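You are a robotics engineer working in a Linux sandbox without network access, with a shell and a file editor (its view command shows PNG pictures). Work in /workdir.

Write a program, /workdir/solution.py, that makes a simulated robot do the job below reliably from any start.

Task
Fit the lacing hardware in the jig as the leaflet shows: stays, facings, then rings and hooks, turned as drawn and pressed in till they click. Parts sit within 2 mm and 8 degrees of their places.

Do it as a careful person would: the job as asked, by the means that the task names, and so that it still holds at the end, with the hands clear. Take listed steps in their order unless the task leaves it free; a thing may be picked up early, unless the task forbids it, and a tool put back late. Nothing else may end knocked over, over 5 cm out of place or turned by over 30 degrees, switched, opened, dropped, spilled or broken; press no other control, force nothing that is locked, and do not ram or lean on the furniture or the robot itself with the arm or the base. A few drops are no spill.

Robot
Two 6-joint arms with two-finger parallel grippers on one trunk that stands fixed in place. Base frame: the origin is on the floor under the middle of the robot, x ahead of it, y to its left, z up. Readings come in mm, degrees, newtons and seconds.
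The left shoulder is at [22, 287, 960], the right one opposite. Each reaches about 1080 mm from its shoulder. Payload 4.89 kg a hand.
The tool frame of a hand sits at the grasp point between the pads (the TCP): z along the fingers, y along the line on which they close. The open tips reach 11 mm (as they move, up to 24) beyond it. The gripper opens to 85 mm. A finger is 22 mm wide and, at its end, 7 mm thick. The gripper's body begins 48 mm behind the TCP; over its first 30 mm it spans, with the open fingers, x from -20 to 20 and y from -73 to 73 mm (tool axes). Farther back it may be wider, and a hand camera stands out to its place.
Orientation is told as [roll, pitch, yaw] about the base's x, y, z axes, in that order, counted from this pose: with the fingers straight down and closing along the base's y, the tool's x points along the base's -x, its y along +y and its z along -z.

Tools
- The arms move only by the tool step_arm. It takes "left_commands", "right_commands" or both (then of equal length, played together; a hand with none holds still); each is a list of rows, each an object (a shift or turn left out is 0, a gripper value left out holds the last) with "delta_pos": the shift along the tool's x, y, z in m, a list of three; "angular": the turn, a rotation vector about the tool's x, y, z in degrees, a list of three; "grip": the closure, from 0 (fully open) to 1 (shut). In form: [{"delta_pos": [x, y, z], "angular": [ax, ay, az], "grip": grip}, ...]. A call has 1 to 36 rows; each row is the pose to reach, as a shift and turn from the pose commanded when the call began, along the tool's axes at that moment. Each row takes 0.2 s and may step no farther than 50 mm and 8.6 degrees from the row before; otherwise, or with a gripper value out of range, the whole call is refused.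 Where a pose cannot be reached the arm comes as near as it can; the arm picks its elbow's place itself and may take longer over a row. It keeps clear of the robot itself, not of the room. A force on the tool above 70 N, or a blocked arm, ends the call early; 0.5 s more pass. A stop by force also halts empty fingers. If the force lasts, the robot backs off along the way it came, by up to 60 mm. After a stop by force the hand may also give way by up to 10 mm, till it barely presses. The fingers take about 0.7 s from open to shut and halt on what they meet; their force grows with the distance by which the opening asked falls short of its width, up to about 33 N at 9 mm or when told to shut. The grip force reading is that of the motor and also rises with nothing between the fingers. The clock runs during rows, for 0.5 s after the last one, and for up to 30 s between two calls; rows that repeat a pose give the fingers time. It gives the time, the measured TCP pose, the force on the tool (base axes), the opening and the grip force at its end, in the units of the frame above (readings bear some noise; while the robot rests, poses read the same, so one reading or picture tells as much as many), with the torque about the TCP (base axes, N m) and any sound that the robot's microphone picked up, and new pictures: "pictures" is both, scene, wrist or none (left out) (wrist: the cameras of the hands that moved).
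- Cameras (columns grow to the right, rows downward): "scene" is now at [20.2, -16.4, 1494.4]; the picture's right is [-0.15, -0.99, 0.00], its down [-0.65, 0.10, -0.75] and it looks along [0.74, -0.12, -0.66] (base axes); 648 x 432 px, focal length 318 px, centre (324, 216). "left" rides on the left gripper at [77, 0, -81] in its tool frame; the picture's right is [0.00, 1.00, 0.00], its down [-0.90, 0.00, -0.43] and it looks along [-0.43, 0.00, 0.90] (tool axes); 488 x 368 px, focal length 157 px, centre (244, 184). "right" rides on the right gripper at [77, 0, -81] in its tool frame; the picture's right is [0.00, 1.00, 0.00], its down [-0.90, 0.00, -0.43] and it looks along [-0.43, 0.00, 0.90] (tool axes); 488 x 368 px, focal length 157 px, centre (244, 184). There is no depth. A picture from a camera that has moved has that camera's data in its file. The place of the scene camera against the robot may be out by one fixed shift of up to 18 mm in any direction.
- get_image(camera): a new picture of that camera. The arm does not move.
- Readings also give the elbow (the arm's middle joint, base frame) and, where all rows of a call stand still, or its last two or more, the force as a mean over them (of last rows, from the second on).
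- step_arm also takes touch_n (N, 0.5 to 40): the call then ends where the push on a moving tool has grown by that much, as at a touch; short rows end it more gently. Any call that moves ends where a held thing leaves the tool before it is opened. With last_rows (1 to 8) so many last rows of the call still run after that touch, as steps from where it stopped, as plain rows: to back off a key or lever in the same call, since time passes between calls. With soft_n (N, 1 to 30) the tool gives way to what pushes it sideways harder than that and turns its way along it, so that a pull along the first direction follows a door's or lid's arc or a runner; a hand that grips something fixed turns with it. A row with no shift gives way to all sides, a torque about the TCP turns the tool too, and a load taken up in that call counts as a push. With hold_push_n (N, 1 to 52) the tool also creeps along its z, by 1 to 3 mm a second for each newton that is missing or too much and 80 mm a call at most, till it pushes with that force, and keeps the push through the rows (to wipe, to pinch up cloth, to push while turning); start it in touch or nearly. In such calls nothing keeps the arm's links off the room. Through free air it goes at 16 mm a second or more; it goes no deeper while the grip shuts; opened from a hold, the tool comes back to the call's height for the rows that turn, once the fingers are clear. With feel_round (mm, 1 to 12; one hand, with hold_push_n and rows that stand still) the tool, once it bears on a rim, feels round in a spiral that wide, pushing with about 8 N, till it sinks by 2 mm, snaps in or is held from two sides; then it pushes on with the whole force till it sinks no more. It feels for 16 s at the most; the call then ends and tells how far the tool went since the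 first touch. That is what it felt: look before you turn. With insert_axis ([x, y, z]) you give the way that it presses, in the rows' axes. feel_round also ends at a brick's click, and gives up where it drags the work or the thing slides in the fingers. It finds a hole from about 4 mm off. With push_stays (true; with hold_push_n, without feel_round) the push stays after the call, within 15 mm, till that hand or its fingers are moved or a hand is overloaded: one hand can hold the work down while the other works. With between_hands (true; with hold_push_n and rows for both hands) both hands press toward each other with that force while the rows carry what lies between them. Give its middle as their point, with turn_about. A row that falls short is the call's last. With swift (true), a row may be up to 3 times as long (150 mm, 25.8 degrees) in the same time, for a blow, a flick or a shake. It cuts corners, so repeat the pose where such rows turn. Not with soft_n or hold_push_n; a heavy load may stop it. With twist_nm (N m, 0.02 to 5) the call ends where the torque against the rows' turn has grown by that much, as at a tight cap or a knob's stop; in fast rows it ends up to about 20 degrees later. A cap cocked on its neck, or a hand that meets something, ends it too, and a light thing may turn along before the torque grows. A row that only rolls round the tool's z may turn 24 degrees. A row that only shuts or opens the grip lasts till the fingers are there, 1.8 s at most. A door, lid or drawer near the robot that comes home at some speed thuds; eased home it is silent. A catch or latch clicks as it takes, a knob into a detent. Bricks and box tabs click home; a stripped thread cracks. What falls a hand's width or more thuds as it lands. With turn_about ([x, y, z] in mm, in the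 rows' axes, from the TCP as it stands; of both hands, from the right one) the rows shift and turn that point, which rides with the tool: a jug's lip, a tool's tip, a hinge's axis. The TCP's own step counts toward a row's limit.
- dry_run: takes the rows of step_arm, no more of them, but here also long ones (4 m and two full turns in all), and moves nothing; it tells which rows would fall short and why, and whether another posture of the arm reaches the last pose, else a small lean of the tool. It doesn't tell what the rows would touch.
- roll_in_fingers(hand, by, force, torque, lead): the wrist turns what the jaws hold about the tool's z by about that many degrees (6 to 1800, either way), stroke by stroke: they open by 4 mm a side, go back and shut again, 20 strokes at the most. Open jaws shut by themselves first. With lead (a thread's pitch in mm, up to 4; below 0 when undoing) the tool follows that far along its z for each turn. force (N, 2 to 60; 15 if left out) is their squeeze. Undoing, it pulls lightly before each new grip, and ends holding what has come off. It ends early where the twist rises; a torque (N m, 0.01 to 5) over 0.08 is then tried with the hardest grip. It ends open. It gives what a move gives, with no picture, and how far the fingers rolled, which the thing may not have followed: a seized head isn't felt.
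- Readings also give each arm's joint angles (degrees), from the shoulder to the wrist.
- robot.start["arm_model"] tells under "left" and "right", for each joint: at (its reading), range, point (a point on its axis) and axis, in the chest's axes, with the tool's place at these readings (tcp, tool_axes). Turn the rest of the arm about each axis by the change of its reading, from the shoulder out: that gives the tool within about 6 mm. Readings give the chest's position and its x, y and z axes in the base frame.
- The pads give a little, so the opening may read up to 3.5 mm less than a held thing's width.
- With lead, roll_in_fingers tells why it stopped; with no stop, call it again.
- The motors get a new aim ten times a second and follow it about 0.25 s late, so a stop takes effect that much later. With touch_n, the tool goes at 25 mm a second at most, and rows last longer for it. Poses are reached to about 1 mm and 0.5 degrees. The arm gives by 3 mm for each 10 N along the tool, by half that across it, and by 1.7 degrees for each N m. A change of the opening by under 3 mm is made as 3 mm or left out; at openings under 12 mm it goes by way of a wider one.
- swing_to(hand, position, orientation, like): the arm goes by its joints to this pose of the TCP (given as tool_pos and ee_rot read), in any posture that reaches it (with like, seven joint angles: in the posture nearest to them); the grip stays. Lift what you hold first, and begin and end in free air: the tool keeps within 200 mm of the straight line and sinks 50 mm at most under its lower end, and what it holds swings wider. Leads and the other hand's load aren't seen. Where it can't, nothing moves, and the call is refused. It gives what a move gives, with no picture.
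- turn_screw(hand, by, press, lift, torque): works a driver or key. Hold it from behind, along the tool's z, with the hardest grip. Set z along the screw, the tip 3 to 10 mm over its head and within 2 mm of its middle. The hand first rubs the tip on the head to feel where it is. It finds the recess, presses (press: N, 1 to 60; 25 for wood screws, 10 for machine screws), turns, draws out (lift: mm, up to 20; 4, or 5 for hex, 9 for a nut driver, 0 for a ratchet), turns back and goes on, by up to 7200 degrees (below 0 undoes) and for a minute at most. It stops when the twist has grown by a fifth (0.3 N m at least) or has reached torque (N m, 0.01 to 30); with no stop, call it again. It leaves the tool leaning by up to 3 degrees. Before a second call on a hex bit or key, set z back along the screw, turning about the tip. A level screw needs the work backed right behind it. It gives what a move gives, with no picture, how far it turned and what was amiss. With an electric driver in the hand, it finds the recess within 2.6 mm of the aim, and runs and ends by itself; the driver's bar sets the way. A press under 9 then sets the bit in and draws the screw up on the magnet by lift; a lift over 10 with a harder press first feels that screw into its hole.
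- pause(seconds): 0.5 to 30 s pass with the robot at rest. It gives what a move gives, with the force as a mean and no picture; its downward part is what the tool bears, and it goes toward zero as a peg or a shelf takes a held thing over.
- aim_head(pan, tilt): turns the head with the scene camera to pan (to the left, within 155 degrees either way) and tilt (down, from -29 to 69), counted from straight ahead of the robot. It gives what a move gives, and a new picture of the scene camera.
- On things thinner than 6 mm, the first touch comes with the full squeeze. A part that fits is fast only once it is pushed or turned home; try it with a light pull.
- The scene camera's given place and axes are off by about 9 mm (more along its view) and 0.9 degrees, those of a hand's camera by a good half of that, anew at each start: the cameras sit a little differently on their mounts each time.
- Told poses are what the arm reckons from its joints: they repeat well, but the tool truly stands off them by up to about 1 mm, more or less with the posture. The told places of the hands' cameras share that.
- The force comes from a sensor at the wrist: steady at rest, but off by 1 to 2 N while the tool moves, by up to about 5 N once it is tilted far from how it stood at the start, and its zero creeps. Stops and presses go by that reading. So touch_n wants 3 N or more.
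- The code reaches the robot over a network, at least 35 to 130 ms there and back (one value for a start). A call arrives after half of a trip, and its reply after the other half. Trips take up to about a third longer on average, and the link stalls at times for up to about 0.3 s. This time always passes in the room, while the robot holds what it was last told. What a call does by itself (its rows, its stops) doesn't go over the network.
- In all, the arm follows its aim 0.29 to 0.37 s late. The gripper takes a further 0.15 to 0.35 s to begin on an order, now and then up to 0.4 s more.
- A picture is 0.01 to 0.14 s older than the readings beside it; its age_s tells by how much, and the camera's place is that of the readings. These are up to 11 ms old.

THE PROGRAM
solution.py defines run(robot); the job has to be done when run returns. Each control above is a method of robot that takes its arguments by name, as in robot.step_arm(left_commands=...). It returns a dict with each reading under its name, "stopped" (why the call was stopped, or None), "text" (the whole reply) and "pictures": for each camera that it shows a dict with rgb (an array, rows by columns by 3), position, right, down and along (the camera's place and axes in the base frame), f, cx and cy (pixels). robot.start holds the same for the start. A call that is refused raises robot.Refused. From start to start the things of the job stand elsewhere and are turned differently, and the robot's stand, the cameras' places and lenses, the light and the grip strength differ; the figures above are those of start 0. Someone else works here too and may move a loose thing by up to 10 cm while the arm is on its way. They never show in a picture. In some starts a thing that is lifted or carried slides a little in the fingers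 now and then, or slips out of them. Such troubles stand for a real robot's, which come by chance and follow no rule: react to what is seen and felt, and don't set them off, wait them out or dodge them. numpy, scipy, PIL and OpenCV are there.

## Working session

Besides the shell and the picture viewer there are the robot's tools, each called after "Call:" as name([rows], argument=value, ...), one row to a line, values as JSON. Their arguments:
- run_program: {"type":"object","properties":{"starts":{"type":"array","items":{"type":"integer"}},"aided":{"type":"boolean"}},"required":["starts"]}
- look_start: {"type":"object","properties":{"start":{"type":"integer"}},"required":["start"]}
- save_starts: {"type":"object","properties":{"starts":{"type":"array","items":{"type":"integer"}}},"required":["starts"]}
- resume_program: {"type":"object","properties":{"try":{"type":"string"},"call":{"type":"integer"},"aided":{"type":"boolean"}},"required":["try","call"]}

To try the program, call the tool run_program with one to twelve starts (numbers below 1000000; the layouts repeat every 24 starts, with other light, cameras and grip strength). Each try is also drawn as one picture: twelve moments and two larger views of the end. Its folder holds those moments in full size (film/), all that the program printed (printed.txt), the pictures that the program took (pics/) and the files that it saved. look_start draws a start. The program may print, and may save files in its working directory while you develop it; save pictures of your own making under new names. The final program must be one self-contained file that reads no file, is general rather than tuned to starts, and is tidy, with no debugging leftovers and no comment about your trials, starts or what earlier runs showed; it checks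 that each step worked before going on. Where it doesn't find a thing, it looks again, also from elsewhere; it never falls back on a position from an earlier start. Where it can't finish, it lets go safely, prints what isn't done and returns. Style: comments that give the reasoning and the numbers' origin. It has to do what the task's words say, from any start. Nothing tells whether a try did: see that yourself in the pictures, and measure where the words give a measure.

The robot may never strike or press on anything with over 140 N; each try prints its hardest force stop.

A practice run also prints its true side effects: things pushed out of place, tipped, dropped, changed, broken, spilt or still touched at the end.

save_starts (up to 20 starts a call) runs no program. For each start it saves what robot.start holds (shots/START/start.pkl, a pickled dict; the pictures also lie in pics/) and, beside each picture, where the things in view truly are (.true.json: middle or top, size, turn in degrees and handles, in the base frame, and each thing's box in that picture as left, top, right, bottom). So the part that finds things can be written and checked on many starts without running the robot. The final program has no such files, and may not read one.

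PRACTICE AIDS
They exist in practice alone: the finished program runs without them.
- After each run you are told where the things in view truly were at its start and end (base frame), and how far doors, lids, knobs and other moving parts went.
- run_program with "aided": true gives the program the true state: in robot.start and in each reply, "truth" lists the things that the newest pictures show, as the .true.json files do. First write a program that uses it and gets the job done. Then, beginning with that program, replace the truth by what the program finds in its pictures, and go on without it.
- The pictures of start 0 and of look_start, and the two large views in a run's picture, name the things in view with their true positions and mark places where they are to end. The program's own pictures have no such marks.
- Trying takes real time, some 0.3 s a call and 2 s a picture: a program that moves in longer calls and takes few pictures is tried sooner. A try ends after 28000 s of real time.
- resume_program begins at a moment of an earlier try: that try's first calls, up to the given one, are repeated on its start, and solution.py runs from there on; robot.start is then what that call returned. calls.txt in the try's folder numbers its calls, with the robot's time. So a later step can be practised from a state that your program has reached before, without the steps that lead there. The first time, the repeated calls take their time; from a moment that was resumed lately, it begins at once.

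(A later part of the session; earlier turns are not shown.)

```bash
cd /workdir; cp -r src tmp/src_backup7; cat src/a_base.py src/b_hand.py
```

```text
import contextlib
import itertools

import cv2
import numpy as np
from scipy.optimize import least_squares
from scipy.spatial import cKDTree
from scipy.spatial.transform import Rotation

X, Y, Z = np.eye(3)
inv, norm = np.linalg.inv, np.linalg.norm


class Trouble(Exception):
    """A step did not work out; whoever catches this looks again or gives up."""


# ------------------------------------------------------------------ rigid motions
# Poses are 4 x 4 matrices in mm. All helpers take stacks of them as well.

def rigid(axes=np.eye(3), place=(0, 0, 0)):
    axes, place = np.asarray(axes), np.asarray(place)
    pose = np.zeros(np.broadcast_shapes(axes.shape[:-2], place.shape[:-1]) + (4, 4))
    pose[..., :3, :3], pose[..., :3, 3], pose[..., 3, 3] = axes, place, 1
    return pose


def shift(by):
    return rigid(place=by)


def turn(vector):
    """The turn by a rotation vector in degrees."""
    vector = np.asarray(vector, float)
    axes = Rotation.from_rotvec(vector.reshape(-1, 3), degrees=True).as_matrix()
    return rigid(axes.reshape(vector.shape + (3,)))


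def twist(six):
    """A turn (degrees) and a shift (mm) as one pose."""
    return shift(six[..., 3:]) @ turn(six[..., :3])


def turn_of(pose):
    return Rotation.from_matrix(pose[..., :3, :3]).as_rotvec(degrees=True)


def carry(pose, points):
    return points @ np.swapaxes(pose[..., :3, :3], -1, -2) + (
        pose[..., None, :3, 3] if np.ndim(points) > 1 else pose[..., :3, 3])


def unit(v):
    return v / np.maximum(norm(v, axis=-1, keepdims=True), 1e-9)


def dot(a, b):
    return (a * b).sum(-1)


def angle(a, b):
    return np.degrees(np.arccos(np.clip(dot(unit(a), unit(b)), -1, 1)))


def heading(degrees):
    a = np.radians(degrees)
    return np.stack([np.cos(a), np.sin(a), 0 * a], -1)


def bearing(way):
    return np.degrees(np.arctan2(way[..., 1], way[..., 0]))


def first(items):
    return items[0]


def grid(*axes):
    return np.array(list(itertools.product(*axes)), float)


def box_gap(points, boxes):
    """Distance from points to the nearest box; below 0 inside."""
    gap = np.full(points.shape[:-1], np.inf)
    for low, high in boxes:
        x, y, *z = np.moveaxis(np.maximum(low - points, points - high), -1, 0)
        most = np.maximum.reduce([x, y, *z])
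        gap = np.minimum(gap, np.where(most < 0, most, np.sqrt(sum(np.maximum(out, 0) ** 2 for out in (x, y, *z)))))
    return gap


# ------------------------------------------------------------------ the work board
# Board frame: origin on the bench under the middle of the jig, y toward TOE, z up.
# The sizes were measured on the board itself, by triangulation and by touch.

BOARD_TOP, RACK_TOP, TRAY_TOP, JIG_FLOOR, JIG_RIM, FACING_TOP = 8, 16, 19, 24, 28, 29
BENCH_EDGE = -133
WHITE, WOOD, CREAM = (225, 225, 225), (185, 150, 105), (220, 220, 208)
STEEL, SLATE, LEATHER = (215, 215, 218), (80, 85, 90), (160, 95, 70)
FIXTURES = [  # x from, to; y from, to; top; colour
    (BENCH_EDGE, 600, -900, 900, 0, WHITE),
    (-100, 100, -305, 355, BOARD_TOP, WOOD),
    (-80, 80, -123, 123, 13, WOOD),
    (-93, 93, -291, -145, TRAY_TOP, CREAM),
    (-72, 72, -115, 115, JIG_FLOOR, STEEL),
    (-72, 72, 60, 115, JIG_RIM, SLATE),
    (-72, 72, -115, -53, JIG_RIM, SLATE),
] + [(-100, 100, y - 4, y + 4, RACK_TOP, WOOD) for y in (169, 239, 307)]
# The rest of the bench belongs to other work: a boot, a counter and machines behind the
# board, more boots on the right, the leaflet's stand on the left. The arms stay out of it.
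OTHER_WORK = [(188, 600, -165, 140, 70), (198, 600, -60, 140, 185), (198, 600, -280, 900, 4),
              (203, 600, -280, 900, 75), (300, 600, -900, 900, 330), (-10, 600, -900, -520, 160),
              (-100, 600, 380, 900, 40), (40, 110, 380, 900, 200)]
LEAFLET_FOOT, LEAFLET_TOP = np.array([(-93, 380, 0), (57, 380, 267)])  # the near edge of the leaning card
SOLIDS, KEEP_OUT = (np.array([[(b[0], b[2], -50), (b[1], b[3], b[4])] for b in boxes], float)
                    for boxes in (FIXTURES, OTHER_WORK))

HOLE_RIM = 3.9  # all holes are 4 to 5 mm wide, so this far out lies their bright rim
TRAY_HOLES = grid(-72 + 45 * np.arange(4), -165 - 36 * np.arange(4), [TRAY_TOP])
# A row has eight holes at 24 mm from TOE on, and bends outward toward the collar.
ROW_Y, ROW_BEND, ROW_X = 84 - 24 * np.arange(8), np.array([0, 0, 0, 0, .2, 1.5, 4.2, 8.25]), 31
RACK_Y = 242
STRIP_OUTLINE = np.array([  # of a far strip, from the line of its first holes
    (-6.5, 102.2), (8.5, 102.2), (14.2, 97), (14.5, 67), (15.3, 36), (17.1, 0), (20.3, -34), (27.2, -67),
    (34.6, -95.5), (29, -104.2), (7.5, -104.2), (-1.4, -95.5), (-6.7, -67), (-10.7, -34), (-12.1, 0), (-12.1, 97)])
STRIPS = {"stay": dict(thick=2, rack_x=23, seat=JIG_FLOOR, colour=WHITE),
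          "facing": dict(thick=3, rack_x=72, seat=JIG_FLOOR + 2, colour=LEATHER)}


def other_work_gap(points):
    """Distance from points to the things that are no part of the job."""
    edge = LEAFLET_TOP - LEAFLET_FOOT
    off = points - LEAFLET_FOOT - edge * np.clip((points - LEAFLET_FOOT) @ edge / (edge @ edge), 0, 1)[..., None]
    return np.minimum(box_gap(points, KEEP_OUT), norm(np.minimum(off, (np.inf, 0, np.inf)), axis=-1))


def row_holes(side):
    """A strip's holes in its own frame; side is -1 for the near row, 1 for the far."""
    return np.stack([side * ROW_BEND, ROW_Y, 0 * ROW_Y], -1)


def jig_holes(side, height):
    return row_holes(side) + (side * ROW_X, 0, height)


# ------------------------------------------------------------------ the arm's build

DOWN = rigid(np.diag([-1., 1., -1.]))  # fingers down, as the readings count from it
CAMERA = rigid([[0, -.9026, -.4305], [1, 0, 0], [0, -.4305, .9026]], (77, 0, -81))
# Lengths from robot.start["arm_model"], for the left arm; the right is its mirror image.
SHOULDER, SIDESTEP, UPPER_ARM, FOREARM, WRIST, TOOL = (60, 420, 960), 134, 425, 392, 100, 242


def tip_reach(width):
    """How far the fingertips stand beyond the TCP: they swing on 57.5 mm links."""
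    return 11 + np.sqrt(57.5 ** 2 - (width / 2 - 5.5) ** 2) - 44


def finger_boxes(width):
    """Both pads (22 x 7 mm) and the fingers behind them (16 x 13 mm), in the tool frame."""
    end, near = tip_reach(width), width / 2
    boxes = np.array([[(-11, near, end - 38), (11, near + 7, end)],
                      [(-8, near, end - 45), (8, near + 13, end - 6)]])
    return np.concatenate([boxes, np.sort(boxes * (1, -1, 1), axis=1)])


def finger_sweep(width, opening):
    """Points on the open fingers' outsides, and on the ends of the pads when they are shut."""
    pad, finger = finger_boxes(opening)[:2]
    points = np.vstack([grid(np.linspace(-11, 11, 5), [pad[1, 1]], pad[1, 2] - np.array([0, 5, 11, 20])),
                        grid((-8, 0, 8), [finger[1, 1]], finger[1, 2] - np.array([0, 6, 14, 25])),
                        grid(np.linspace(-11, 11, 5), (width / 2, width / 2 + 7), [tip_reach(width)]),
                        grid((-11, 11), [width / 2], tip_reach(width) - np.array([5, 11, 20]))])
    return np.vstack([points, points * (1, -1, 1)])


def hand_balls(width, pads=False):
    """Knuckles, body, cable box, camera, wrist and, if asked, the pads as balls: x, y, z, radius."""
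    end = tip_reach(width)
    balls = [(0, s * y, z, r) for s in (-1, 1) for y, z, r in ((width / 2 + 14, end - 52, 17), (48, -55, 24))]
    balls += [(0, 0, -75, 36), (0, 0, -110, 42), (0, 0, -160, 46), (0, 0, -205, 52), (0, 0, -TOOL, 62),
              (-42, 0, -95, 28), (82, 0, -92, 30)]
    if pads:
        balls += [(x, s * (width / 2 + 4), end - z, 6) for x in (-7, 7) for s in (-1, 1) for z in (5, 20)]
    return np.array(balls)


def wrist_frame(mirror, place, along):
    """The arm's plane and the axis of the last joint but one, for a TCP and its z."""
    along = along * mirror
    centre = place * mirror - TOOL * along - SHOULDER
    radius = np.maximum(np.hypot(centre[..., 0], centre[..., 1]), SIDESTEP)
    outward = heading(np.degrees(np.arctan2(centre[..., 1], centre[..., 0]) + np.arcsin(SIDESTEP / radius)))
    across = np.cross(Z, outward)
    return centre, outward, across, unit(np.cross(along, across)), along


def arm_plane(end, outward):
    """For the forearm's end: its distance from the shoulder, the upper arm's lean and the elbow's bend (radians)."""
    out, up = dot(end, outward), end[..., 2]
    stretch = np.hypot(out, up)
    elbow = np.arccos(np.clip((stretch ** 2 - UPPER_ARM ** 2 - FOREARM ** 2) / (2 * UPPER_ARM * FOREARM), -1, 1))
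    lift = np.arctan2(out, up) - np.arctan2(FOREARM * np.sin(elbow), UPPER_ARM + FOREARM * np.cos(elbow))
    return stretch, lift, elbow


def posture(mirror, pose):
    """For poses in the base frame: the arm's stretch (mm) and its last three joints."""
    centre, outward, across, link, along = wrist_frame(mirror, pose[..., :3, 3], pose[..., :3, 2])
    stretch, lift, elbow = arm_plane(centre - WRIST * link, outward)
    bend = np.degrees(lift + elbow + np.arctan2(link[..., 2], dot(link, outward)))
    x = pose[..., :3, 0] * mirror
    roll = np.degrees(np.arctan2(dot(x, np.cross(along, link)), -dot(x, link)))
    return stretch, bend, angle(-along, across), roll


def arm_balls(mirror, pose):
    """For poses in the base frame: the middles of balls of 65 mm that cover the wrist's link and the forearm."""
    centre, outward, across, link, _ = wrist_frame(mirror, pose[..., :3, 3], pose[..., :3, 2])
    end = centre - WRIST * link + SIDESTEP * across
    slope = sum(arm_plane(end, outward)[1:])[..., None]
    forearm = [end - back * (outward * np.sin(slope) + Z * np.cos(slope)) for back in (0, 80, 160, 240)]
    return (np.stack([centre - WRIST * link] + forearm, -2) + SHOULDER) * mirror


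def rolled_pose(mirror, place, along, roll):
    """The pose at a TCP and its z in which the last joint reads roll."""
    link, z = wrist_frame(mirror, place, along)[3:]
    roll = np.radians(roll)[..., None]
    x = (np.cross(z, link) * np.sin(roll) - link * np.cos(roll)) * mirror
    return rigid(np.stack([x, np.cross(along, x), along], -1), place)


# ------------------------------------------------------------------ pictures

class View:
    """A picture with the pose of its camera (right, down, along) in the board frame."""

    CLEAR_ROWS = 196  # the fingers never reach higher in a hand camera's picture

    def __init__(self, picture, pose, tool=None):
        self.rgb = np.asarray(picture["rgb"], np.uint8)
        self.pose, self.tool, self.f = pose, tool, picture["f"]
        # OpenCV counts from the middle of the first pixel, the cameras from its corner.
        self.centre = np.array([picture["cx"], picture["cy"]]) - .5

    @property
    def eye(self):
        return self.pose[:3, 3]

    def pixels(self, points):
        local = (points - self.eye) @ self.pose[:3, :3]
        return self.centre + self.f * local[..., :2] / np.maximum(local[..., 2:], 1e-3)

    def shows(self, points, border=3, anywhere=False):
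        u, v = np.moveaxis(self.pixels(points), -1, 0)
        rows = self.rgb.shape[0] if anywhere or self.tool is None else self.CLEAR_ROWS
        return (u > border) & (u < self.rgb.shape[1] - border) & (v > border) & (v < rows - border)

    def sample(self, points, image=None):
        return lookup(self.rgb.astype(np.float32) if image is None else image, self.pixels(points))


def lookup(image, pixels):
    """Values of an image between its pixels."""
    flat = pixels.reshape(-1, 2).astype(np.float32)
    padded = np.concatenate([flat, np.zeros((-len(flat) % 1024, 2), np.float32)]).reshape(-1, 1024, 2)
    values = cv2.remap(image, padded, None, cv2.INTER_LINEAR, borderMode=cv2.BORDER_REPLICATE)
    return values.reshape((-1,) + image.shape[2:])[:len(flat)].reshape(pixels.shape[:-1] + image.shape[2:])


def plane(xs, ys, height):
    return np.stack(np.broadcast_arrays(xs[:, None], ys[None, :], height), -1).astype(float)


def match_board(view, span, yaws):
    """Where in a view the board lies, by its colours: the correlation and its pose."""
    cell = 4

    def pattern(rgb):  # brightness and warmth, less what changes slowly with the light
        both = np.dstack([rgb.mean(2), 2 * (rgb[..., 0] - rgb[..., 2])]).astype(np.float32)
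        return cv2.GaussianBlur(both, (0, 0), 1) - cv2.GaussianBlur(both, (0, 0), 6)

    xs, ys = np.arange(-120, 121, cell), np.arange(-320, 371, cell)
    drawn = np.zeros((len(xs), len(ys), 3), np.float32)
    for x0, x1, y0, y1, _, colour in FIXTURES:
        drawn[np.ix_((xs > x0) & (xs < x1), (ys > y0) & (ys < y1))] = colour
    shapes = [(s["rack_x"], RACK_Y, s["colour"]) for s in STRIPS.values()] + [(ROW_X, 0, STEEL)]
    for (x, y, colour), side in itertools.product(shapes, (-1, 1)):
        corners = ((STRIP_OUTLINE + (x, y)) * (side, 1) - (xs[0], ys[0])) / cell
        cv2.fillPoly(drawn, [np.rint(corners[:, ::-1]).astype(np.int32)], colour)
    steps = np.arange(-span, span + 1, cell)
    wide = plane(np.arange(xs[0] - span, xs[-1] + span + 1, cell),
                 np.arange(ys[0] - span, ys[-1] + span + 1, cell), TRAY_TOP)
    best = -1, None
    for yaw in yaws:
        points = carry(turn(Z * yaw), wide)
        seen = pattern(view.sample(points)) * view.shows(points)[..., None]
        fit = cv2.matchTemplate(seen, pattern(drawn), cv2.TM_CCORR_NORMED)
        i, j = np.unravel_index(fit.argmax(), fit.shape)
        if fit[i, j] > best[0]:
            best = fit[i, j], turn(Z * yaw) @ shift((steps[i], steps[j], 0))
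    return best


def darkness(seen, cell):
    """How much darker each spot of a top view is than all of the ring round it."""
    soft = cv2.GaussianBlur(seen, (0, 0), .5 / cell)
    steps = np.rint(heading(np.arange(0, 360, 30))[:, :2] * HOLE_RIM / cell).astype(int)
    around = np.min([np.roll(soft, step, (0, 1)) for step in steps], 0)
    return 1 - (soft + 1) / (around + 1), around


def find_holes(view, holes, reach, anywhere=False):
    """Looks for each hole within reach (mm) of its place; gives indices and pixels."""
    cell = .25
    steps = np.arange(-reach - 5, reach + 5.01, cell)
    patch, grey = plane(steps, steps, 0), view.rgb.astype(np.float32).mean(2)
    usable = (view.shows(holes, 6, anywhere) & (angle(view.eye - holes, Z) < 64)
              & (norm(holes - view.eye, axis=1) < 260))
    found, pixels = [], []
    for k in np.flatnonzero(usable):
        seen = view.sample(holes[k] + patch, grey)
        dark, around = darkness(seen, cell)
        peak = np.unravel_index((dark * (norm(patch, axis=-1) <= reach)).argmax(), dark.shape)
        if dark[peak] < .25:
            continue
        middle = patch[peak]
        for _ in range(3):
            weight = np.clip((1 - seen / around[peak]) / dark[peak] * 1.6 - .3, 0, 1)
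            weight *= norm(patch - middle, axis=-1) < HOLE_RIM - .3
            middle = (patch * weight[..., None]).sum((0, 1)) / weight.sum()
        if 7 < weight.sum() * cell ** 2 < 30:
            found.append(k)
            pixels.append(view.pixels(holes[k] + middle))
< truncated lines 336-388 >
...ard(self, point):
        """The compass angle from this arm's shoulder to a point."""
        way = point - carry(inv(self.board), SHOULDER * self.mirror)
        return np.degrees(np.arctan2(way[1], way[0]))

    def reaches(self, poses, slack=0):
        """Keeps off the stretched elbow (817 mm), the straight wrist and the joints' stops."""
        stretch, bend, swing, roll = posture(self.mirror, self.board @ poses)
        return ((stretch < 803 + slack) & (stretch > 250) & (bend > -50) & (bend < 255)
                & (abs(swing - 90) < 65 + slack) & (abs(roll) < 168 + slack / 3))

    def spare(self, poses, balls, margin=FREE, solids=SOLIDS, berth=BERTH):
        """By how much balls on the tool, and the arm, miss solids beyond a margin and other work beyond a berth."""
        arm = carry(inv(self.board), arm_balls(self.mirror, self.board @ poses))
        centres = np.concatenate([carry(poses, balls[:, :3]), arm], -2)
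        gaps = np.minimum(box_gap(centres, solids) - margin, other_work_gap(centres) - berth)
        return (gaps - np.r_[balls[:, 3], [65] * arm.shape[-2]]).min(-1)

    def line(self, start, end, stride=45):
        """Poses from start (left out) to end, no farther apart than a row may step."""
        start, end = self.board @ start, self.board @ end
        way, turning = end[:3, 3] - start[:3, 3], turn_of(inv(start) @ end)
        roll, last_roll = posture(self.mirror, np.array([start, end]))[3]
        count = int(max(norm(way) / stride, norm(turning) / 8)) + 1
        while True:
            part = np.arange(1, count + 1)[:, None] / count
            if norm(turning) < 30 and abs(last_roll - roll) < 90:
                poses = shift(part * way) @ start @ turn(part * turning)
            else:  # the last joint cannot wrap round, so a wide turn follows its angle
                along = unit(start[:3, 2] * (1 - part) + end[:3, 2] * part)
                poses = rolled_pose(self.mirror, start[:3, 3] + part * way, along,
                                    roll + part[:, 0] * (last_roll - roll))
            steps = inv(np.concatenate([[start], poses[:-1]])) @ poses
            if norm(turn_of(steps), axis=1).max() < 8.4:
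                return list(inv(self.board) @ poses)
            count += 1

    def play(self, poses, again=True, **options):
        """Runs through poses; tells whether the call was ended early by a touch."""
        feeling = "touch_n" in options or "hold_push_n" in options
        for start in range(0, len(poses), 36):
            aims = self.board @ np.array(poses[start:start + 36])
            rows = [{"delta_pos": list(step[:3, 3] / 1000), "angular": list(turn_of(step)),
                     "grip": 1 - self.opening / 85} for step in inv(self.aim) @ aims]
            last = start + 36 >= len(poses)
            given = {key: value for key, value in options.items() if last or key != "pictures"}
            try:
                self.job.reply = self.job.robot.step_arm(**{self.name + "_commands": rows}, **given)
            except self.job.robot.Refused as refusal:
                raise Trouble(f"the {self.name} arm refused a move: {refusal}") from None
            self.job.listen()
            stopped = self.job.reply["stopped"] or ""
            if stopped or "hold_push_n" in options:
                self.aim = self.reading
                if "left the tool" in stopped:
                    raise Trouble(f"something slipped out of the {self.name} hand")
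                if not feeling:
                    raise Trouble(f"the {self.name} arm was stopped: {stopped}")
                self.aim[:3, :3] = aims[norm(aims[:, :3, 3] - self.aim[:3, 3], axis=1).argmin(), :3, :3]
                return True
            self.aim = aims[-1]
            miss = inv(self.aim) @ self.reading
            far, load = norm(miss[:3, 3]), norm(self.read("force"))
            if far < 4 + .3 * load and norm(turn_of(miss)) < 2.5:  # the arm gives by 0.3 mm a newton
                # The arm lands within 0.5 mm of its aim, by chance. A share of each
                # miss keeps our record of the aim from drifting, without chasing that.
                if load < 4 and not (feeling and far > 1.5):
                    self.aim = self.aim @ twist(.3 * np.r_[turn_of(miss), miss[:3, 3]])
                continue
            self.aim = self.reading
            if not again or far > 25:  # from farther off, the straight way may not be clear
                raise Trouble(f"the {self.name} arm fell short of a pose")
            self.play(self.line(self.pose, inv(self.board) @ aims[-1]), False, **given)
        return False

    def move(self, *stations, stride=45, rest=0, **options):
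        """Straight lines through the stations; rest rows let the arm settle."""
        poses = [self.pose]
        for station in stations:
            poses += self.line(poses[-1], station, stride)
        return self.play(poses[1:] + poses[-1:] * rest, **options)

    def lifted(self, stations, load):
        """The way through some stations with each pose lifted just enough to keep clear, or None."""
        balls, margin, solids, stride = hand_balls(self.opening, True), FREE, SOLIDS, 35
        if load is not None:  # what may slip is carried slowly, and only just over the parts that we know
            balls = np.vstack([balls, np.c_[load, np.ones(len(load))]])
            margin, solids, stride = 9, [*self.job.solids, *(part.box for part in self.job.parts)], 15
        poses = [self.pose]
        for station in stations:
            poses += self.line(poses[-1], station, stride)
        poses, rows = np.array(poses), np.arange(len(poses))
        slope = 8 * np.maximum(abs(rows - rows[:, None]) - 1, 0)  # rise a row early: the arm cuts corners
        # From a start that is too near other work or at the end of its reach, the arm has three rows to recover.
        berth = np.minimum(self.spare(poses[0], balls, 0, [], 0) + 5 * rows[:, None], BERTH)
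        for step in range(9):
            lack = -self.spare(poses, balls, margin, solids, berth)
            if lack.max() < 1:
                return poses if self.reaches(poses, 12 + 9 * (rows < 3)).all() else None
            lift = np.where(lack > 0, lack + 2 * step ** 2, 0)  # to get over a wall takes more than the lack
            poses = shift(Z * (lift - slope).max(1)[:, None]) @ poses
        return None

    def travel(self, end, load=None, **options):
        """Goes to a pose by a clear way; load is some points of a held thing, in the tool frame.

        Where the straight way fails, or would swing a load high, the hand rolls with its fingers pointing
        down. Far out they must lean outward for that, or the hand must come nearer to the shoulder.
        """
        self.job.make_way_for(self)
        ends = self.board @ np.array([self.pose, end])
        out = unit((ends[:, :3, 3] - SHOULDER * self.mirror) * (1, 1, 0))
        roll, ways = posture(self.mirror, ends)[3], []
        for lean, back in ((None, 0), (0, 0), (.5, 0), (1, 0), (.5, 120), (0, 250)):
            via = [] if lean is None else inv(self.board) @ rolled_pose(
                self.mirror, ends[:, :3, 3] - back * out, unit(lean * out - Z), roll)
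            poses = self.lifted([*via, end], load)
            if poses is not None:
                ways.append((poses[:, 2, 3].max() + len(poses) / 2 + back, poses))
            if ways and load is None:
                break
        if not ways:
            raise Trouble(f"the {self.name} arm finds no clear way")
        poses = min(ways, key=first)[1]
        self.move(poses[0], *poses, end, **options)

    def creep(self, end, touch=4):
        """A slow move that ends at a touch, slowest toward its end. It also lands more truly than a fast one."""
        back, left = self.pose[:3, 3] - end[:3, 3], [0, 0]
        while left[-1] < norm(back):
            left.append(left[-1] + np.clip(left[-1] / 3, .5, 2))
        return self.play([shift(unit(back) * far) @ end for far in left[-2::-1]], touch_n=touch)

    def press(self, force, rows=2, **options):
        """Presses down with a force: plumb while it feels round, else along the fingers."""
        if options:
            options["insert_axis"] = list(-self.pose[2, :3])
        self.play([self.pose] * rows, hold_push_n=force, **options)

    def gap_to(self, pose):
        return norm(self.measured[:3, 3] - pose[:3, 3])

    def grip(self, width, **options):
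        """Opens or shuts the fingers where they are; gives the opening that they reach."""
        self.opening = width
        self.play([self.pose], **options)
        return self.read("width")

    def pinch(self, width):
        """Shuts lightly on a small part, step by step till it resists; gives the opening.

        Each mm asked too little makes 3.7 N. Under the full 33 N a part that slides would shoot across the bench.
        """
        for asked in np.arange(width - 3.2, -3.2, -3.2):
            if self.grip(max(asked, 0)) > asked + 1.6:
                break
        return self.read("width")

    def holds_something(self):
        return self.read("width") > self.opening + 1.2

    def view(self):
        """The picture that came with the last reply."""
        return View(self.job.reply["pictures"][self.name], self.measured @ self.mount, self.measured)

    def look(self, pose=None):
        if pose is None:
            self.play([self.pose], pictures="wrist")
        else:
            self.travel(pose, rest=2, pictures="wrist")
        return self.view()

    def lookouts(self, target, distance, spots):
        """Free poses from which the camera has the target in sight at one of the spots."""
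        out = self.outward(target)
        leans = [(0, 0)] + [(lean, side) for lean in (18, 35) for side in (0, -55, 55, -110, 110)] + [(50, 0)]
        tools = np.array([turn(-lean * heading(out + side + 90)) @ turn(Z * (out + spin)) @ DOWN
                          for lean, side in leans for spin in (0, -45, 45, -90, 90, -135, 135)])
        cameras = tools @ self.mount
        rays = carry(rigid(cameras[:, :3, :3]), unit(np.array(spots, float)))
        reach = distance * np.array([1, 1.2, 1.45, 1.75, 2.2])[:, None, None, None]
        eyes = target - reach * rays
        poses = (shift(eyes - cameras[:, None, :3, 3]) @ tools[:, None]).reshape(-1, 4, 4)
        eyes = eyes.reshape(-1, 3)
        good = self.reaches(poses) & (angle(eyes - target, Z) < 56)
        poses, eyes = poses[good], eyes[good]
        sight = target + unit(eyes - target)[:, None] * np.arange(4, 64, 4)[:, None]
        good = (self.spare(poses, hand_balls(self.opening, True)) > 0) & (box_gap(sight, SOLIDS).min(1) > 2)
        return poses[good], eyes[good]

    def effort(self, poses):
        """About how many rows it takes to get to each pose."""
        roll = posture(self.mirror, self.board @ poses)[3] - posture(self.mirror, self.aim)[3]
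        turning = np.hypot(roll, angle(poses[..., :3, 2], self.pose[:3, 2]))
        return np.maximum(turning / 8, norm(poses[..., :3, 3] - self.pose[:3, 3], axis=-1) / 45)

    def overhead(self, target, distance, points):
        """The handiest pose for a picture straight down on a target that shows some points, and its cost."""
        poses, eyes = self.lookouts(target, distance, [(0, -.45, 1)])
        local = carry(inv(poses @ self.mount), points)
        aside, down = np.moveaxis(local[..., :2] / local[..., 2:], -1, 0)
        hidden = (abs(aside) > 1.45) | (down < -1.1) | (down > .07)
        costs = angle(eyes - target, Z) + norm(eyes - target, axis=1) / 3 + self.effort(poses) + 60 * hidden.mean(1)
        return (costs.min(), poses[costs.argmin()]) if len(poses) else (np.inf, None)

    def look_at(self, target, distance, others=()):
        """A close picture of a point, from as far as may be from the other views' sides."""
        spots = grid((-.8, -.4, 0, .4, .8), (-.6, -.25), [1])
        poses, eyes = self.lookouts(target, distance, spots)
        if not len(poses):
            raise Trouble(f"the {self.name} camera cannot get near")
        apart = np.min([angle(eyes - target, view.eye - target) for view in others]
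                       or [60 - angle(eyes - target, Z)], 0)
        worth = np.minimum(apart, 60) - 45 * norm(eyes - target, axis=1) / distance - 1.2 * self.effort(poses)
        return self.look(poses[worth.argmax()])

    def calibrate(self, target):
        """Finds the board and the camera's true seat, from holes seen with the wrist turned about."""
        holes = np.vstack([TRAY_HOLES, jig_holes(-1, JIG_FLOOR), jig_holes(1, JIG_FLOOR)])
        out, views, self.mount = self.outward(target), [], CAMERA
        # The turn grows by steps, so that each picture's holes are near where the ones before it put them.
        for lean, spin, distance in ((10, 0, 220), (10, 0, 140), (45, 0, 100), (20, 45, 130), (35, 80, 110),
                                     (0, 80, 140), (0, -80, 140), (35, -80, 110)):
            poses, eyes = self.lookouts(target, distance, [(0, -.45, 1)])
            if not len(poses):
                raise Trouble(f"the {self.name} camera cannot get above the board")
            wish = turn(-lean * heading(out + 90)) @ turn(Z * (out + spin)) @ DOWN
            view = self.look(poses[(norm(turn_of(inv(wish) @ poses), axis=1)
                                    + norm(eyes - target, axis=1) / 5).argmin()])
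            if not views:  # the head camera leaves the board 40 mm in doubt, more than a hole's pitch
                self.board = self.board @ match_board(view, 60, np.arange(-6, 7, 2))[1]
            views.append((view, self.reading))
            for reach in (8, 3):
                count, scatter = self.fit_mount(views, holes, reach)
        if count < 50 or scatter > .5:
            raise Trouble(f"the {self.name} camera's pictures do not agree with the board")

    def fit_mount(self, views, holes, reach):
        def place(board, mount):
            for view, tool in views:
                view.pose = inv(board) @ tool @ mount

        def misses(x):
            place(board @ twist(x[:6]), CAMERA @ twist(x[6:]))
            seen = [(view.pixels(holes[k]) - pixels).ravel() for (view, _), (k, pixels) in zip(views, found)]
            return np.concatenate(seen)

        # The board lies level; the camera sits within about 6 mm and 0.6 degrees of its told place.
        doubt = np.array([.05, .05, 5, 30, 30, 10, .6, .6, .6, 6, 6, 6])
        board = shift(self.board[:3, 3]) @ turn(Z * turn_of(self.board)[2])
        place(self.board, self.mount)
        found = [find_holes(view, holes, reach) for view, _ in views]
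        x = np.zeros(12)
        for scale in (2, .3):
            x = least_squares(lambda x: np.r_[misses(x), .2 * x / doubt], x, loss="soft_l1", f_scale=scale).x
        self.board, self.mount = board @ twist(x[:6]), CAMERA @ twist(x[6:])
        left = abs(misses(x))
        return len(left) // 2, np.median(left) if len(left) else np.inf
```

```bash
cd /workdir; cat src/e_plan.py src/dev.py src/z_run.py
```

```text
# ------------------------------------------------------------------ choosing grasps
# Costs are rough odds against success, on the scale of one for each degree by which
# a pin still leans when it is let go.

YAWS = np.arange(0, 360, 15)
SKIM = .2  # the least gap between a fingertip and what is below it


class Table:
    """Columns of equal length; indexing picks rows."""

    def __init__(self, **columns):
        self.__dict__ = columns

    def __getitem__(self, rows):
        return Table(**{name: column[rows] for name, column in vars(self).items()})

    def __len__(self):
        return len(self.cost)

    @staticmethod
    def join(tables):
        return Table(**{name: np.concatenate([vars(table)[name] for table in tables]) for name in vars(tables[0])})

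    def best(self, count=None):
        return self[np.argsort(self.cost)[:count]]


def top_edges(low, high):
    corners = np.array([(low[0], low[1]), (high[0], low[1]), high[:2], (low[0], high[1]), low[:2]])
    points = np.vstack([np.linspace(a, b, int(norm(b - a) / 2)) for a, b in zip(corners, corners[1:])])
    return np.c_[points, np.full(len(points), high[2])]


def finger_gap(tools, width, opening, solids, others):
    """How near the fingers come to walls and to other things, open or shut; below 0 if they hit."""
    boxes = finger_boxes(opening)
    boxes[:, 1, 2] += tip_reach(width) - tip_reach(opening)
    points = carry(tools, finger_sweep(width, opening))
    gap, low_end, high_end = np.full(len(tools), 9.), points.min(1) - 9, points.max(1) + 9

    def miss(near, cloud, margin):
        near = near & (gap > 0)
        cloud = cloud[box_gap(cloud, [(low_end[near].min(0), high_end[near].max(0))]) < 0] if near.any() else []
        if len(cloud):
            gap[near] = np.minimum(gap[near], box_gap(carry(inv(tools[near]), cloud), boxes).min(1) - margin)

    for low, high in solids:  # to skim a top is harmless, so only points below it count
        near = ((low_end < high) & (high_end > low)).all(1) & (low_end[:, 2] + 9 < high[2]) & (gap > 0)
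        aside = box_gap(points[near, :, :2], [(low[:2], high[:2])])
        gap[near] = np.minimum(gap[near], np.where(points[near, :, 2] < high[2], aside, 9).min(1))
        miss(near, top_edges(low, high), 0)
    for other in others:
        cloud = other.points[::3]
        miss(((low_end < cloud.max(0)) & (high_end > cloud.min(0))).all(1), cloud, .7)
    return gap


def hand_fits(hand, tools, opening, others):
    """Whether the arm reaches some poses and the way in and out, and has room there for all but the fingers."""
    solids = np.concatenate([SOLIDS] + [[other.box] for other in others])
    outside = shift(10 * Z) @ tools @ shift(-22 * Z)
    fits = hand.reaches(tools) & hand.reaches(outside, 6)
    for poses in (tools, outside):
        fits[fits] = hand.spare(poses[fits], hand_balls(opening), 5, solids) > 0
    return fits


def lowest_finger(tools, width):
    """Height of the fingers' lowest corner, for tools that close along a level line."""
    return tools[..., 2, 3] + tip_reach(width) * tools[..., 2, 2] - 11 * abs(tools[..., 2, 0])


def on_jig(part):
    return surface(part.middle) >= JIG_FLOOR


LOOSE_GRIP = 3


def grips(part, kinds):
    """Lines to close along: kind, axis, width, the two points that the pads touch, and a cost.

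    The first kinds are the shape's sure grips. LOOSE_GRIP is any level line, to get a part out of a corner.
    """
    for kind, (axis, touched, cost) in enumerate(part.shape.grips):
        if kind in kinds:
            touched = np.array(touched)
            yield kind, part.pose[:3, :3] @ axis, np.ptp(touched @ axis), carry(part.pose, touched), cost
    if LOOSE_GRIP in kinds:
        points = part.points
        for axis in heading(np.r_[np.arange(0, 180, 15), bearing(part.pose[:3, :3].T)]):
            along = points @ axis
            touched = np.array([points[along < along.min() + .6].mean(0), points[along > along.max() - .6].mean(0)])
            # A grip whose two points do not face each other twists the part as it shuts.
            # So does one that meets a point too near the ground to get hold of.
            low = np.maximum(surface(touched) + 2.2 - touched[:, 2], 0)
            cost = 12 + part.shape.grips[-1][2] + .7 * angle(touched[1] - touched[0], axis) + 8 * low.sum()
            yield LOOSE_GRIP, axis, np.ptp(along), touched + low[:, None] * Z, cost


def holds(hand, part, others, kinds):
    """The free grasps of a part."""
    tables, grounds = [], [FACING_TOP] * int(on_jig(part))
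    for kind, axis, width, touched, cost in grips(part, kinds):
        if abs(axis[2]) > .65:
            continue
        down = unit(axis * axis[2] - Z)
        frame = rigid(np.stack([np.cross(axis, down), axis, down], 1), touched.mean(0))
        pitch, flip, aside = grid(np.arange(-60, 61, 15 if kind == LOOSE_GRIP else 7.5), (0, 180), np.linspace(-8.4, 8.4, 7)).T
        tools = (frame @ turn(pitch[:, None] * Y) @ turn(flip[:, None] * Z)
                 @ shift(aside[:, None] * X - tip_reach(width) * Z))
        # The plates are thin, so besides some set depths come those at which the tips just skim what is below.
        lowest = carry(tools, finger_sweep(width, width + 8))[..., 2].min(1)
        skims = [(lowest - ground - SKIM) / -tools[:, 2, 2] for ground in set(surface(touched)) | set(grounds)]
        depths = np.array(skims + [np.full(len(tools), depth) for depth in (1.6, 2.6, 4.2, 7.5)])
        tools = (tools @ shift(depths[..., None] * Z))[depths < 11]
        local = carry(inv(tools), touched)
        cover = np.minimum(11 - abs(local[..., 0]), tip_reach(width) - local[..., 2]).min(1)
        same = np.ones(len(tools))
        table = Table(tool=tools, width=width * same, kind=kind * same,
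                      cost=cost + hand.job.whim() + 25 / np.maximum(cover, .1) + .1 * angle(tools[:, :3, 2], -Z))
        table = table[(cover > .7) & (lowest_finger(tools, width) > 0)]
        # Where the part is wider than the grip, as a ring is at its loop, the pads must stay clear of it.
        wider = part.points[abs((part.points - touched.mean(0)) @ axis) > width / 2 + .6]
        if len(wider):
            x, _, z = np.moveaxis(carry(inv(table.tool), wider), -1, 0)
            table = table[np.maximum(abs(x) - 11, z - tip_reach(width)).min(1) > 1]
        table = table[hand_fits(hand, table.tool, width + 8, others)]
        for play in (8, 4.5) if len(table) else ():
            gap = finger_gap(table.tool, width, width + play, hand.job.solids, others)
            tables.append(table[gap > .5])
            tables[-1].opening = tables[-1].width + play
            tables[-1].cost += 12 / gap[gap > .5] + 40 / play
    if not tables:
        return []
    grasps = Table.join(tables)
    for failed in hand.job.failures:  # after a miss, try something else
        grasps.cost += 25 * ((norm(grasps.tool[:, :3, 3] - failed[:3, 3], axis=1) < 12)
                             & (abs(grasps.tool[:, :3, 1] @ failed[:3, 1]) > .95))
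    return grasps


def fittings(hand, part, others, seat):
    """The grasps from above of a standing part that also suit a seat in the jig, the best first."""
    tables = []
    for kind in (0, 1):
        grasps = holds(hand, part, others, [kind])
        if not len(grasps):
            continue
        width = grasps.width[0]
        grasps.goal = seat @ inv(part.pose) @ grasps.tool
        grasps.lean = angle(grasps.goal[:, :3, 2], -Z)
        grasps.cost += grasps.lean + abs(carry(inv(grasps.goal), seat[:3, 3])[:, 0])
        grasps = grasps[(grasps.lean < 35) & (lowest_finger(grasps.goal, width) > seat[2, 3] - .3)]
        grasps = grasps[hand_fits(hand, grasps.goal, 36, others)]
        if len(grasps):
            tables.append(grasps[finger_gap(grasps.goal, width, width + 5, [], others) > .3])
    return Table.join(tables).best() if tables else []


def plan_fitting(hand, part, others, seat):
    grasps = fittings(hand, part, others, seat)
    return grasps[0] if len(grasps) else None


def stand_costs(hands, seat, fitted):
    """For each hole of the tray and each of YAWS: how much dearer than at best it is to fit a part from there."""
    stands = shift(TRAY_HOLES)[:, None, None] @ turn(YAWS[:, None, None] * Z) @ inv(seat.pose)
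    costs = np.full((len(TRAY_HOLES), len(YAWS)), 200.)
    for hand in hands:
        grasps = fittings(hand, seat, fitted, seat.pose)
        if len(grasps):
            grasps = grasps[:150]
            costs = np.minimum(costs, np.where(hand.reaches(stands @ grasps.tool, -4), grasps.cost, 200).min(2))
    costs = np.max([np.roll(costs, step, 1) for step in (-1, 0, 1)], 0)  # a part turns a little as it drops in
    return np.minimum(costs - costs.min(), 50)


def plan_move(hand, part, others, kinds, place_costs):
    """The best grasp and place on the tray to bring a part nearer to standing in a hole, or None.

    A grasp can only turn a part about the line that it closes along. If that brings the pin within
    50 degrees of plumb it is aimed at a hole; else the part is laid down, to be grasped anew.
    """
    grasps, free = holds(hand, part, others, kinds), np.flatnonzero(np.isfinite(place_costs[:, 0]))
    if not len(grasps) or not len(free):
        return None
    # First the hand's pitch at the tray, with the hole at the origin.
    pitches = np.arange(-80, 81, 5)
    ways = grasps.best(1200)
    ways = ways[np.repeat(np.arange(len(ways)), len(pitches))]
    ways.pitch = np.resize(pitches, len(ways))
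    tools = turn(ways.pitch[:, None] * Y) @ DOWN
    poses = tools @ inv(ways.tool) @ part.pose
    ways.lean = angle(poses[:, :3, 2], Z)
    head = part.shape.sparse[part.shape.sparse[:, 2] > 0][::8]
    tip = carry(poses, (1.2 - PIN) * Z) - 1.2 * Z
    fingers = lowest_finger(tools, ways.width)
    body = (poses[:, 2, :3] @ head.T).min(1) + poses[:, 2, 3]
    ways.sink = np.minimum(fingers, body) - tip[:, 2]  # how deep the pin may go
    ways.aimed = (ways.lean < 50) & (ways.sink > 2.2)
    drop = np.maximum(np.minimum(body, tip[:, 2]) - fingers, 0)
    # A part that is let go with its pin above the level by more than 7 degrees falls on its back.
    laying = 75 + 2 * drop + .3 * np.maximum(ways.lean - 60, 0) + 1.2 * np.maximum(ways.lean - 97, 0)
    ways.cost += .05 * abs(ways.pitch) + np.where(ways.aimed, ways.lean + 40 / np.maximum(ways.sink, 1), laying)
    spot = np.where(ways.aimed[:, None], tip, carry(poses, part.shape.middle))
    spot[:, 2] = np.minimum(np.minimum(fingers, body), np.where(ways.aimed, np.inf, tip[:, 2]))
    ways.goal = shift(-spot) @ tools
    # Then the hole and the side that the hand comes from, for the best way at each pitch.
    ways = Table.join([ways[ways.pitch == pitch].best(1) for pitch in pitches])
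    ways.cost += hand.job.whim(len(ways))
    hole, yaw = grid(free, YAWS).T
    count = len(ways)
    ways = ways[np.repeat(np.arange(count), len(hole))]
    ways.hole = np.tile(hole, count).astype(int)
    ways.goal = shift(TRAY_HOLES[ways.hole]) @ turn(np.tile(yaw, count)[:, None] * Z) @ ways.goal
    ways.pose = ways.goal @ inv(ways.tool) @ part.pose
    rolls = posture(hand.mirror, hand.board @ np.stack([ways.tool, ways.goal]))[3]
    yaw = np.rint(bearing(ways.pose[:, :3, 0]) / 15).astype(int) % len(YAWS)
    borders = (abs(TRAY_HOLES[:, :2] - TRAY_HOLES[:, :2].mean(0)) > 40).sum(1)[ways.hole]
    # A part that is laid down may roll, and is best grasped again if its top faces the free side, the robot's.
    ways.cost += .02 * abs(rolls[0] - rolls[1]) + np.where(
        ways.aimed, place_costs[ways.hole, yaw] + (1 + ways.lean / 12) * borders,
        .2 * place_costs[ways.hole].min(1) + 6 * borders + 4 * ways.pose[:, 0, 2])
    ways = ways.best()
    for start in range(0, len(ways), 800):
        some = ways[start:start + 800]
        some = some[hand_fits(hand, some.goal, 36, others)]
        for k in range(len(some)):
            way = some[k]
            if (box_gap(carry(way.pose, part.shape.sparse), [other.box for other in others]).min() > 8
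                    and finger_gap(way.goal[None], way.width, way.width + 7, [], others)[0] > 3):
                return way
    return None


def plan_push(hand, part, others):
    """For a part that no grasp gets: the stroke of the shut fingers that shoves it to the most room, or None."""
    points, tips = part.points, finger_sweep(0, 0)
    tips = tips[tips[:, 2] > tip_reach(0) - 6]
    walls = [box for box in hand.job.solids if box[1, 2] > points[:, 2].min() + 2] + [other.box for other in others]
    compass, spin, lean, side, aside = grid(YAWS, range(0, 360, 90), (0, 20, 40), range(0, 360, 90), (0, -8, 8)).T
    ways = heading(compass)
    tools = turn(lean[:, None] * heading(side)) @ turn((compass + spin)[:, None] * Z) @ DOWN @ shift(-Z * tip_reach(0))
    behind = dot(carry(tools, tips), ways[:, None]).max(1) - (ways @ (points - part.middle).T).min(1) + 2
    tools = shift(part.middle - behind[:, None] * ways + aside[:, None] * np.cross(Z, ways)) @ tools
    passed = np.hstack([carry(shift(far * ways) @ tools, tips) for far in (0, 9, 18)])
    rise = (surface(passed) - passed[..., 2]).max(1) + .7
    tools = shift(rise[:, None] * Z) @ tools
    overlap = points[:, 2].max() - passed[..., 2].min(1) - rise
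    moved = points[::6] + np.array([6, 16])[:, None, None, None] * ways[:, None]
    room = np.minimum(box_gap(moved, walls), moved[..., 0] - BENCH_EDGE - 12).min(-1).clip(None, 10).sum(0)
    cost = lean / 3 + abs(aside) + 60 / np.maximum(overlap, .1) - 3 * room + hand.job.whim(len(tools))
    ways = Table(tool=tools, goal=shift(18 * ways) @ tools, cost=cost)[overlap > 2]
    ways = ways[hand_fits(hand, ways.tool, 0, others) & hand_fits(hand, ways.goal, 0, others)]
    if len(ways):
        ways = ways[(finger_gap(ways.tool, 0, 0, hand.job.solids, others + [part]) > .3)
                    & (finger_gap(ways.goal, 0, 0, hand.job.solids, hand.job.fitted) > .3)]
    for failed in hand.job.failures:
        ways.cost += 25 * (norm(ways.tool[:, :3, 3] - failed[:3, 3], axis=1) < 8)
    return ways.best()[0] if len(ways) else None


def plan_strip(hand, strip, others):
    """The best grasp across a strip, with the pose to lay it down in: its seat, or else the rack; or None.

    In the jig the fingers must come between the two rims. They hold best toward TOE, where the strip
    hardly tapers, and the camera should look along it. The tips go 3.8 mm deep if they can: with less
    than 3 they tend to press the strip out, and with more the jig's floor stops them too early.
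    """
    tables = []
    for y in np.arange(-76, 81, 12):
        ends = np.array([strip.edges_at(y + step) for step in (-11, 11)])
        along, width = ends[1].mean(0) - ends[0].mean(0), norm(ends[0, 0] - ends[0, 1])
        pitch, flip, depth, way = grid(np.arange(-35, 36, 5), (0, 180), (3.8, 2.9, 2.3, 1.8), range(3)).T
        # The rack has room under the strip, so there the hand may lean a little to reach farther.
        rack, lean = way > 0, 7 * (way == 2)
        tools = turn(Z * (bearing(along) + flip)[:, None]) @ turn(pitch[:, None] * Y) @ DOWN
        tools = shift(-Z * (lowest_finger(tools, width) + depth + width / 2 * np.radians(lean))[:, None]
                      - tip_reach(width) * tools[:, :3, 2] * (1, 1, 0)) @ tools
        tools = shift(ends.mean((0, 1))) @ turn(-lean[:, None] * unit(along)) @ tools
        same, pose = np.ones(len(tools)), np.where(rack[:, None, None], strip.relay, strip.seat)
        table = Table(tool=strip.pose @ tools, goal=pose @ tools, pose=pose, width=width * same,
                      opening=(width + 10) * same,
                      cost=abs(y - 44) / 2 + pitch ** 2 / 25 + flip / 2 + 40 * (3.8 - depth) ** 2 + 120 * rack + lean)
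        table = table[norm(pose[:, :3, 3] - strip.pose[:3, 3], axis=1) > 5 * rack - 1]
        table = table[hand_fits(hand, table.tool, width + 10, []) & hand_fits(hand, table.goal, width + 10, [])]
        if len(table):
            gap = np.minimum(finger_gap(table.tool, width, width + 10, hand.job.solids, others),
                             finger_gap(shift(2.2 * Z) @ table.goal, width, width + 10, hand.job.solids, []))
            table.cost += 20 / np.maximum(gap, .1)
            tables.append(table[gap > .5])
    ways = Table.join(tables) if tables else []
    for failed in hand.job.failures if tables else ():
        ways.cost += 15 * (norm(ways.tool[:, :3, 3] - failed[:3, 3], axis=1) < 10)
    return ways.best()[0] if len(ways) else None


# ---- dev only
import pickle as _pk, time as _tm, os as _os, functools as _ft, traceback as _tb, resource as _rs
np.set_printoptions(precision=1, suppress=True, linewidth=220)
_N = [0]
TAG = ['']; LIMIT = [4200]
START = int(_os.getcwd().split('start')[-1]) if 'start' in _os.getcwd() else 0
_log = open('log.txt', 'w')
_print = print
def print(*a): _print(*a, file=_log, flush=True)
_view = Hand.view
def _saved_view(self):
    v = _view(self); _N[0] += 1
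    r = {k: x for k, x in self.job.reply.items() if k not in ('pictures', 'text')}
    _pk.dump(dict(png=cv2.imencode('.png', v.rgb)[1], f=v.f, cx=v.centre[0] + .5, cy=v.centre[1] + .5, pose=v.pose, tool=v.tool, board=self.board,
                  mount=self.mount, hand=self.name, read=r, tag=TAG[0], opening=self.opening), open(f'v{_N[0]:03d}.pkl', 'wb'))
    v.n = _N[0]
    return v
Hand.view = _saved_view
def six(T): return np.r_[turn_of(T), T[:3, 3]]
def say(job, *a): print(f"[{job.reply['time']:.0f} v{_N[0]} c{job.robot.calls}]", *a)
def show(h, t=''):
    r = h.job.reply
    say(h.job, t, h.measured[:3, 3], 'F', h.read('force'), 'w', h.read('width'), r['stopped'] and r['stopped'].split('): ')[-1][:24] or '',
          {k[-11:]: v for k, v in r.items() if not k.startswith(('left', 'right', 'chest', 'head', 'time', 'text', 'pictures', 'truth', 'stopped'))} or '')
def truth(job, hand=None):
    B = inv((hand or job.busy).board)
    return [dict(o, at=carry(B, np.array(o['centre'], float))) for o in job.reply.get('truth') or []]
def true_at(job, p, r=12):
    return [(o['name'][:3], o['at'], o['yaw'], o['tilt']) for o in truth(job) if norm(o['at'] - p) < r]
def desc(p): return p and f"{p.shape.name[:3]} {p.middle} yaw {bearing(p.pose[:3, 0]):.0f} t{angle(p.pose[:3, 2], Z):.0f}{' HOLE' if p.hole() is not None else ''}"
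def wdesc(w):
    d = {k: (round(float(v), 1)) for k, v in vars(w).items() if np.ndim(v) == 0}
    return f"pick {angle(w.tool[:3, 2], -Z):.0f} " + ' '.join(f'{k} {v:g}' for k, v in d.items())
class Counted:
    def __init__(self, robot): self.r, self.calls, self.start, self.Refused = robot, 0, robot.start, robot.Refused
    def __getattr__(self, n):
        f = getattr(self.r, n)
        def g(**k):
            self.calls += 1; r = f(**k)
            if r.get('time', 0) > LIMIT[0]: raise RuntimeError('time limit')
            odd = [x for x in r if 'leant' in x or 'short' in x]
            if odd: print('ODD', self.calls, odd)
            return r
        return g
def wrap(cls, name, before=None, after=None):
    f = getattr(cls, name)
    def g(self, *a, **k):
        if before: before(self, *a, **k)
        r = f(self, *a, **k)
        if after: after(self, r, *a, **k)
        return r
    setattr(cls, name, g)
_rec = recognise
LAST = [None]
def recognise(views, point, others, reach, count):
    r = _rec(views, point, others, reach, count); LAST[0] = (len(views), round(r[1], 2)); return r
wrap(Job, 'inspect', after=lambda j, r, p: say(j, 'inspect', p, '->', desc(r), LAST[0], true_at(j, r.middle if r else p)))
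wrap(Job, 'survey', after=lambda j, r: say(j, 'SURVEY', len(j.parts), '; '.join(desc(p) for p in j.loose)))
wrap(Job, 'attempt', before=lambda j, h, w, act, *d: say(j, 'DO', act.__name__ if act.__name__ != 'g' else 'fit', h.name, wdesc(w)))
wrap(Job, 'take', after=lambda j, r, h, w, *a: say(j, '  took', h.read('width'), 'at', six(inv(w.tool) @ j.source)[3:]))
wrap(Job, 'find_strip', after=lambda j, r, s: say(j, 'strip', s.name, turn_of(s.pose), s.miss().ravel(), [(o['yaw'], o['tilt']) for o in truth(j) if s.kind in o['name'] and norm(o['at'] - s.points.mean(0)) < 20]))
wrap(Job, 'held_pose', after=lambda j, r, h, s, held, reach: say(j, '  held', six(inv(held) @ r)))
wrap(Job, 'fill', before=lambda j, s: (save_state(j, f'seat{len(j.fitted)}.pkl'), say(j, 'SEAT', len(j.fitted), s.shape.name)))
wrap(Job, 'press', after=lambda j, r, s, f: say(j, 'PRESSED', f, j.clicked))
wrap(Job, 'prepare', after=lambda j, r: (save_state(j, 'cal.pkl'), [print(h.name, six(h.board), six(inv(CAMERA) @ h.mount)) for h in j.hands]))
wrap(Job, 'look_round', after=lambda j, r: say(j, 'ROUND', six(r), len(j.parts), desc(j.loose[-1]) if j.loose else ''))
wrap(Job, 'faults', after=lambda j, r: say(j, 'FAULTS', j.latched, [p.pose[:2, 3] for p in r]))
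wrap(Hand, 'grip', after=lambda h, r, w, **k: GRIPS and say(h.job, '    grip', w, r, h.read('grasp_force')))
GRIPS = False
wrap(Job, 'let_go', before=lambda j, h, *a: show(h, '  let go'))
wrap(Hand, 'press', after=lambda h, r, *a, **k: show(h, f'  press {a} {k.get("feel_round", "")}'))
wrap(Hand, 'play', before=lambda h, poses, again=True, **k: again or h.job.clicked or print('MISS', h.name, h.pose[:3, 3], poses[-1][:3, 3], turn_of(inv(h.pose) @ poses[-1]), np.array(posture(h.mirror, h.board @ poses[-1])), h.read('joint angles')))
def _carried(j, r, h, way, part, least, over):
    p = Part(part.shape, h.measured @ inv(way.tool) @ part.pose)
    say(j, '  hover', desc(p), true_at(j, p.middle, 20))
wrap(Job, 'carry_part', after=_carried)
SHAPES = {s.name: s for s in (RING, BLACK, SILVER)}
def save_state(job, name):
    d = {k: v for k, v in job.__dict__.items() if k not in ('left', 'right', 'hands', 'busy', 'robot', 'reply', 'seats', 'loose', 'fitted', 'strips', 'laid')}
    st = dict(job=d, busy=job.busy and job.busy.name, hands=[{k: v for k, v in h.__dict__.items() if k != 'job'} for h in job.hands],
              loose=[(p.shape.name, p.pose) for p in job.loose], fitted=len(job.fitted), strips=[s.pose for s in job.strips], laid=len(job.laid), calls=job.robot.calls)
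    _pk.dump(st, open(name, 'wb'))
def load_state(robot, name):
    job = Job(Counted(robot)); st = _pk.load(open(name, 'rb'))
    job.__dict__.update(st['job'])
    for h, d in zip(job.hands, st['hands']): h.__dict__.update(d)
    job.busy = st['busy'] and getattr(job, st['busy'])
    job.loose = [Part(SHAPES[n], p) for n, p in st['loose']]; job.fitted = job.seats[:st['fitted']]
    for s, p in zip(job.strips, st['strips']): s.pose = p
    job.laid = job.strips[:st['laid']]
    if st['laid'] == 4: job.solids[-4:, 1, 2] = 26, 26, 29, 29
    job.latched = st['fitted']
    return job
def guarded(job, f):
    t0 = _tm.time()
    try: f()
    except Exception: print(_tb.format_exc())
    msg = f"END fitted {len(job.fitted)} laid {len(job.laid)} sim {job.reply['time']:.0f} real {_tm.time() - t0:.0f} cpu {_tm.process_time():.0f} mem {_rs.getrusage(0).ru_maxrss // 1024}"
    print(msg); _print(msg)


def run(robot):
    job = Job(robot)
    try:
        job.work()
    except Trouble as trouble:
        print(f"Cannot go on: {trouble}.")
    job.leave()
    missing = [strip.name for strip in job.strips if strip not in job.laid]
    missing += [seat.shape.name for seat in job.seats if seat not in job.fitted]
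    print(f"Not fitted: {', '.join(missing)}." if missing else "The strips are in, and all rings and hooks have clicked.")
```

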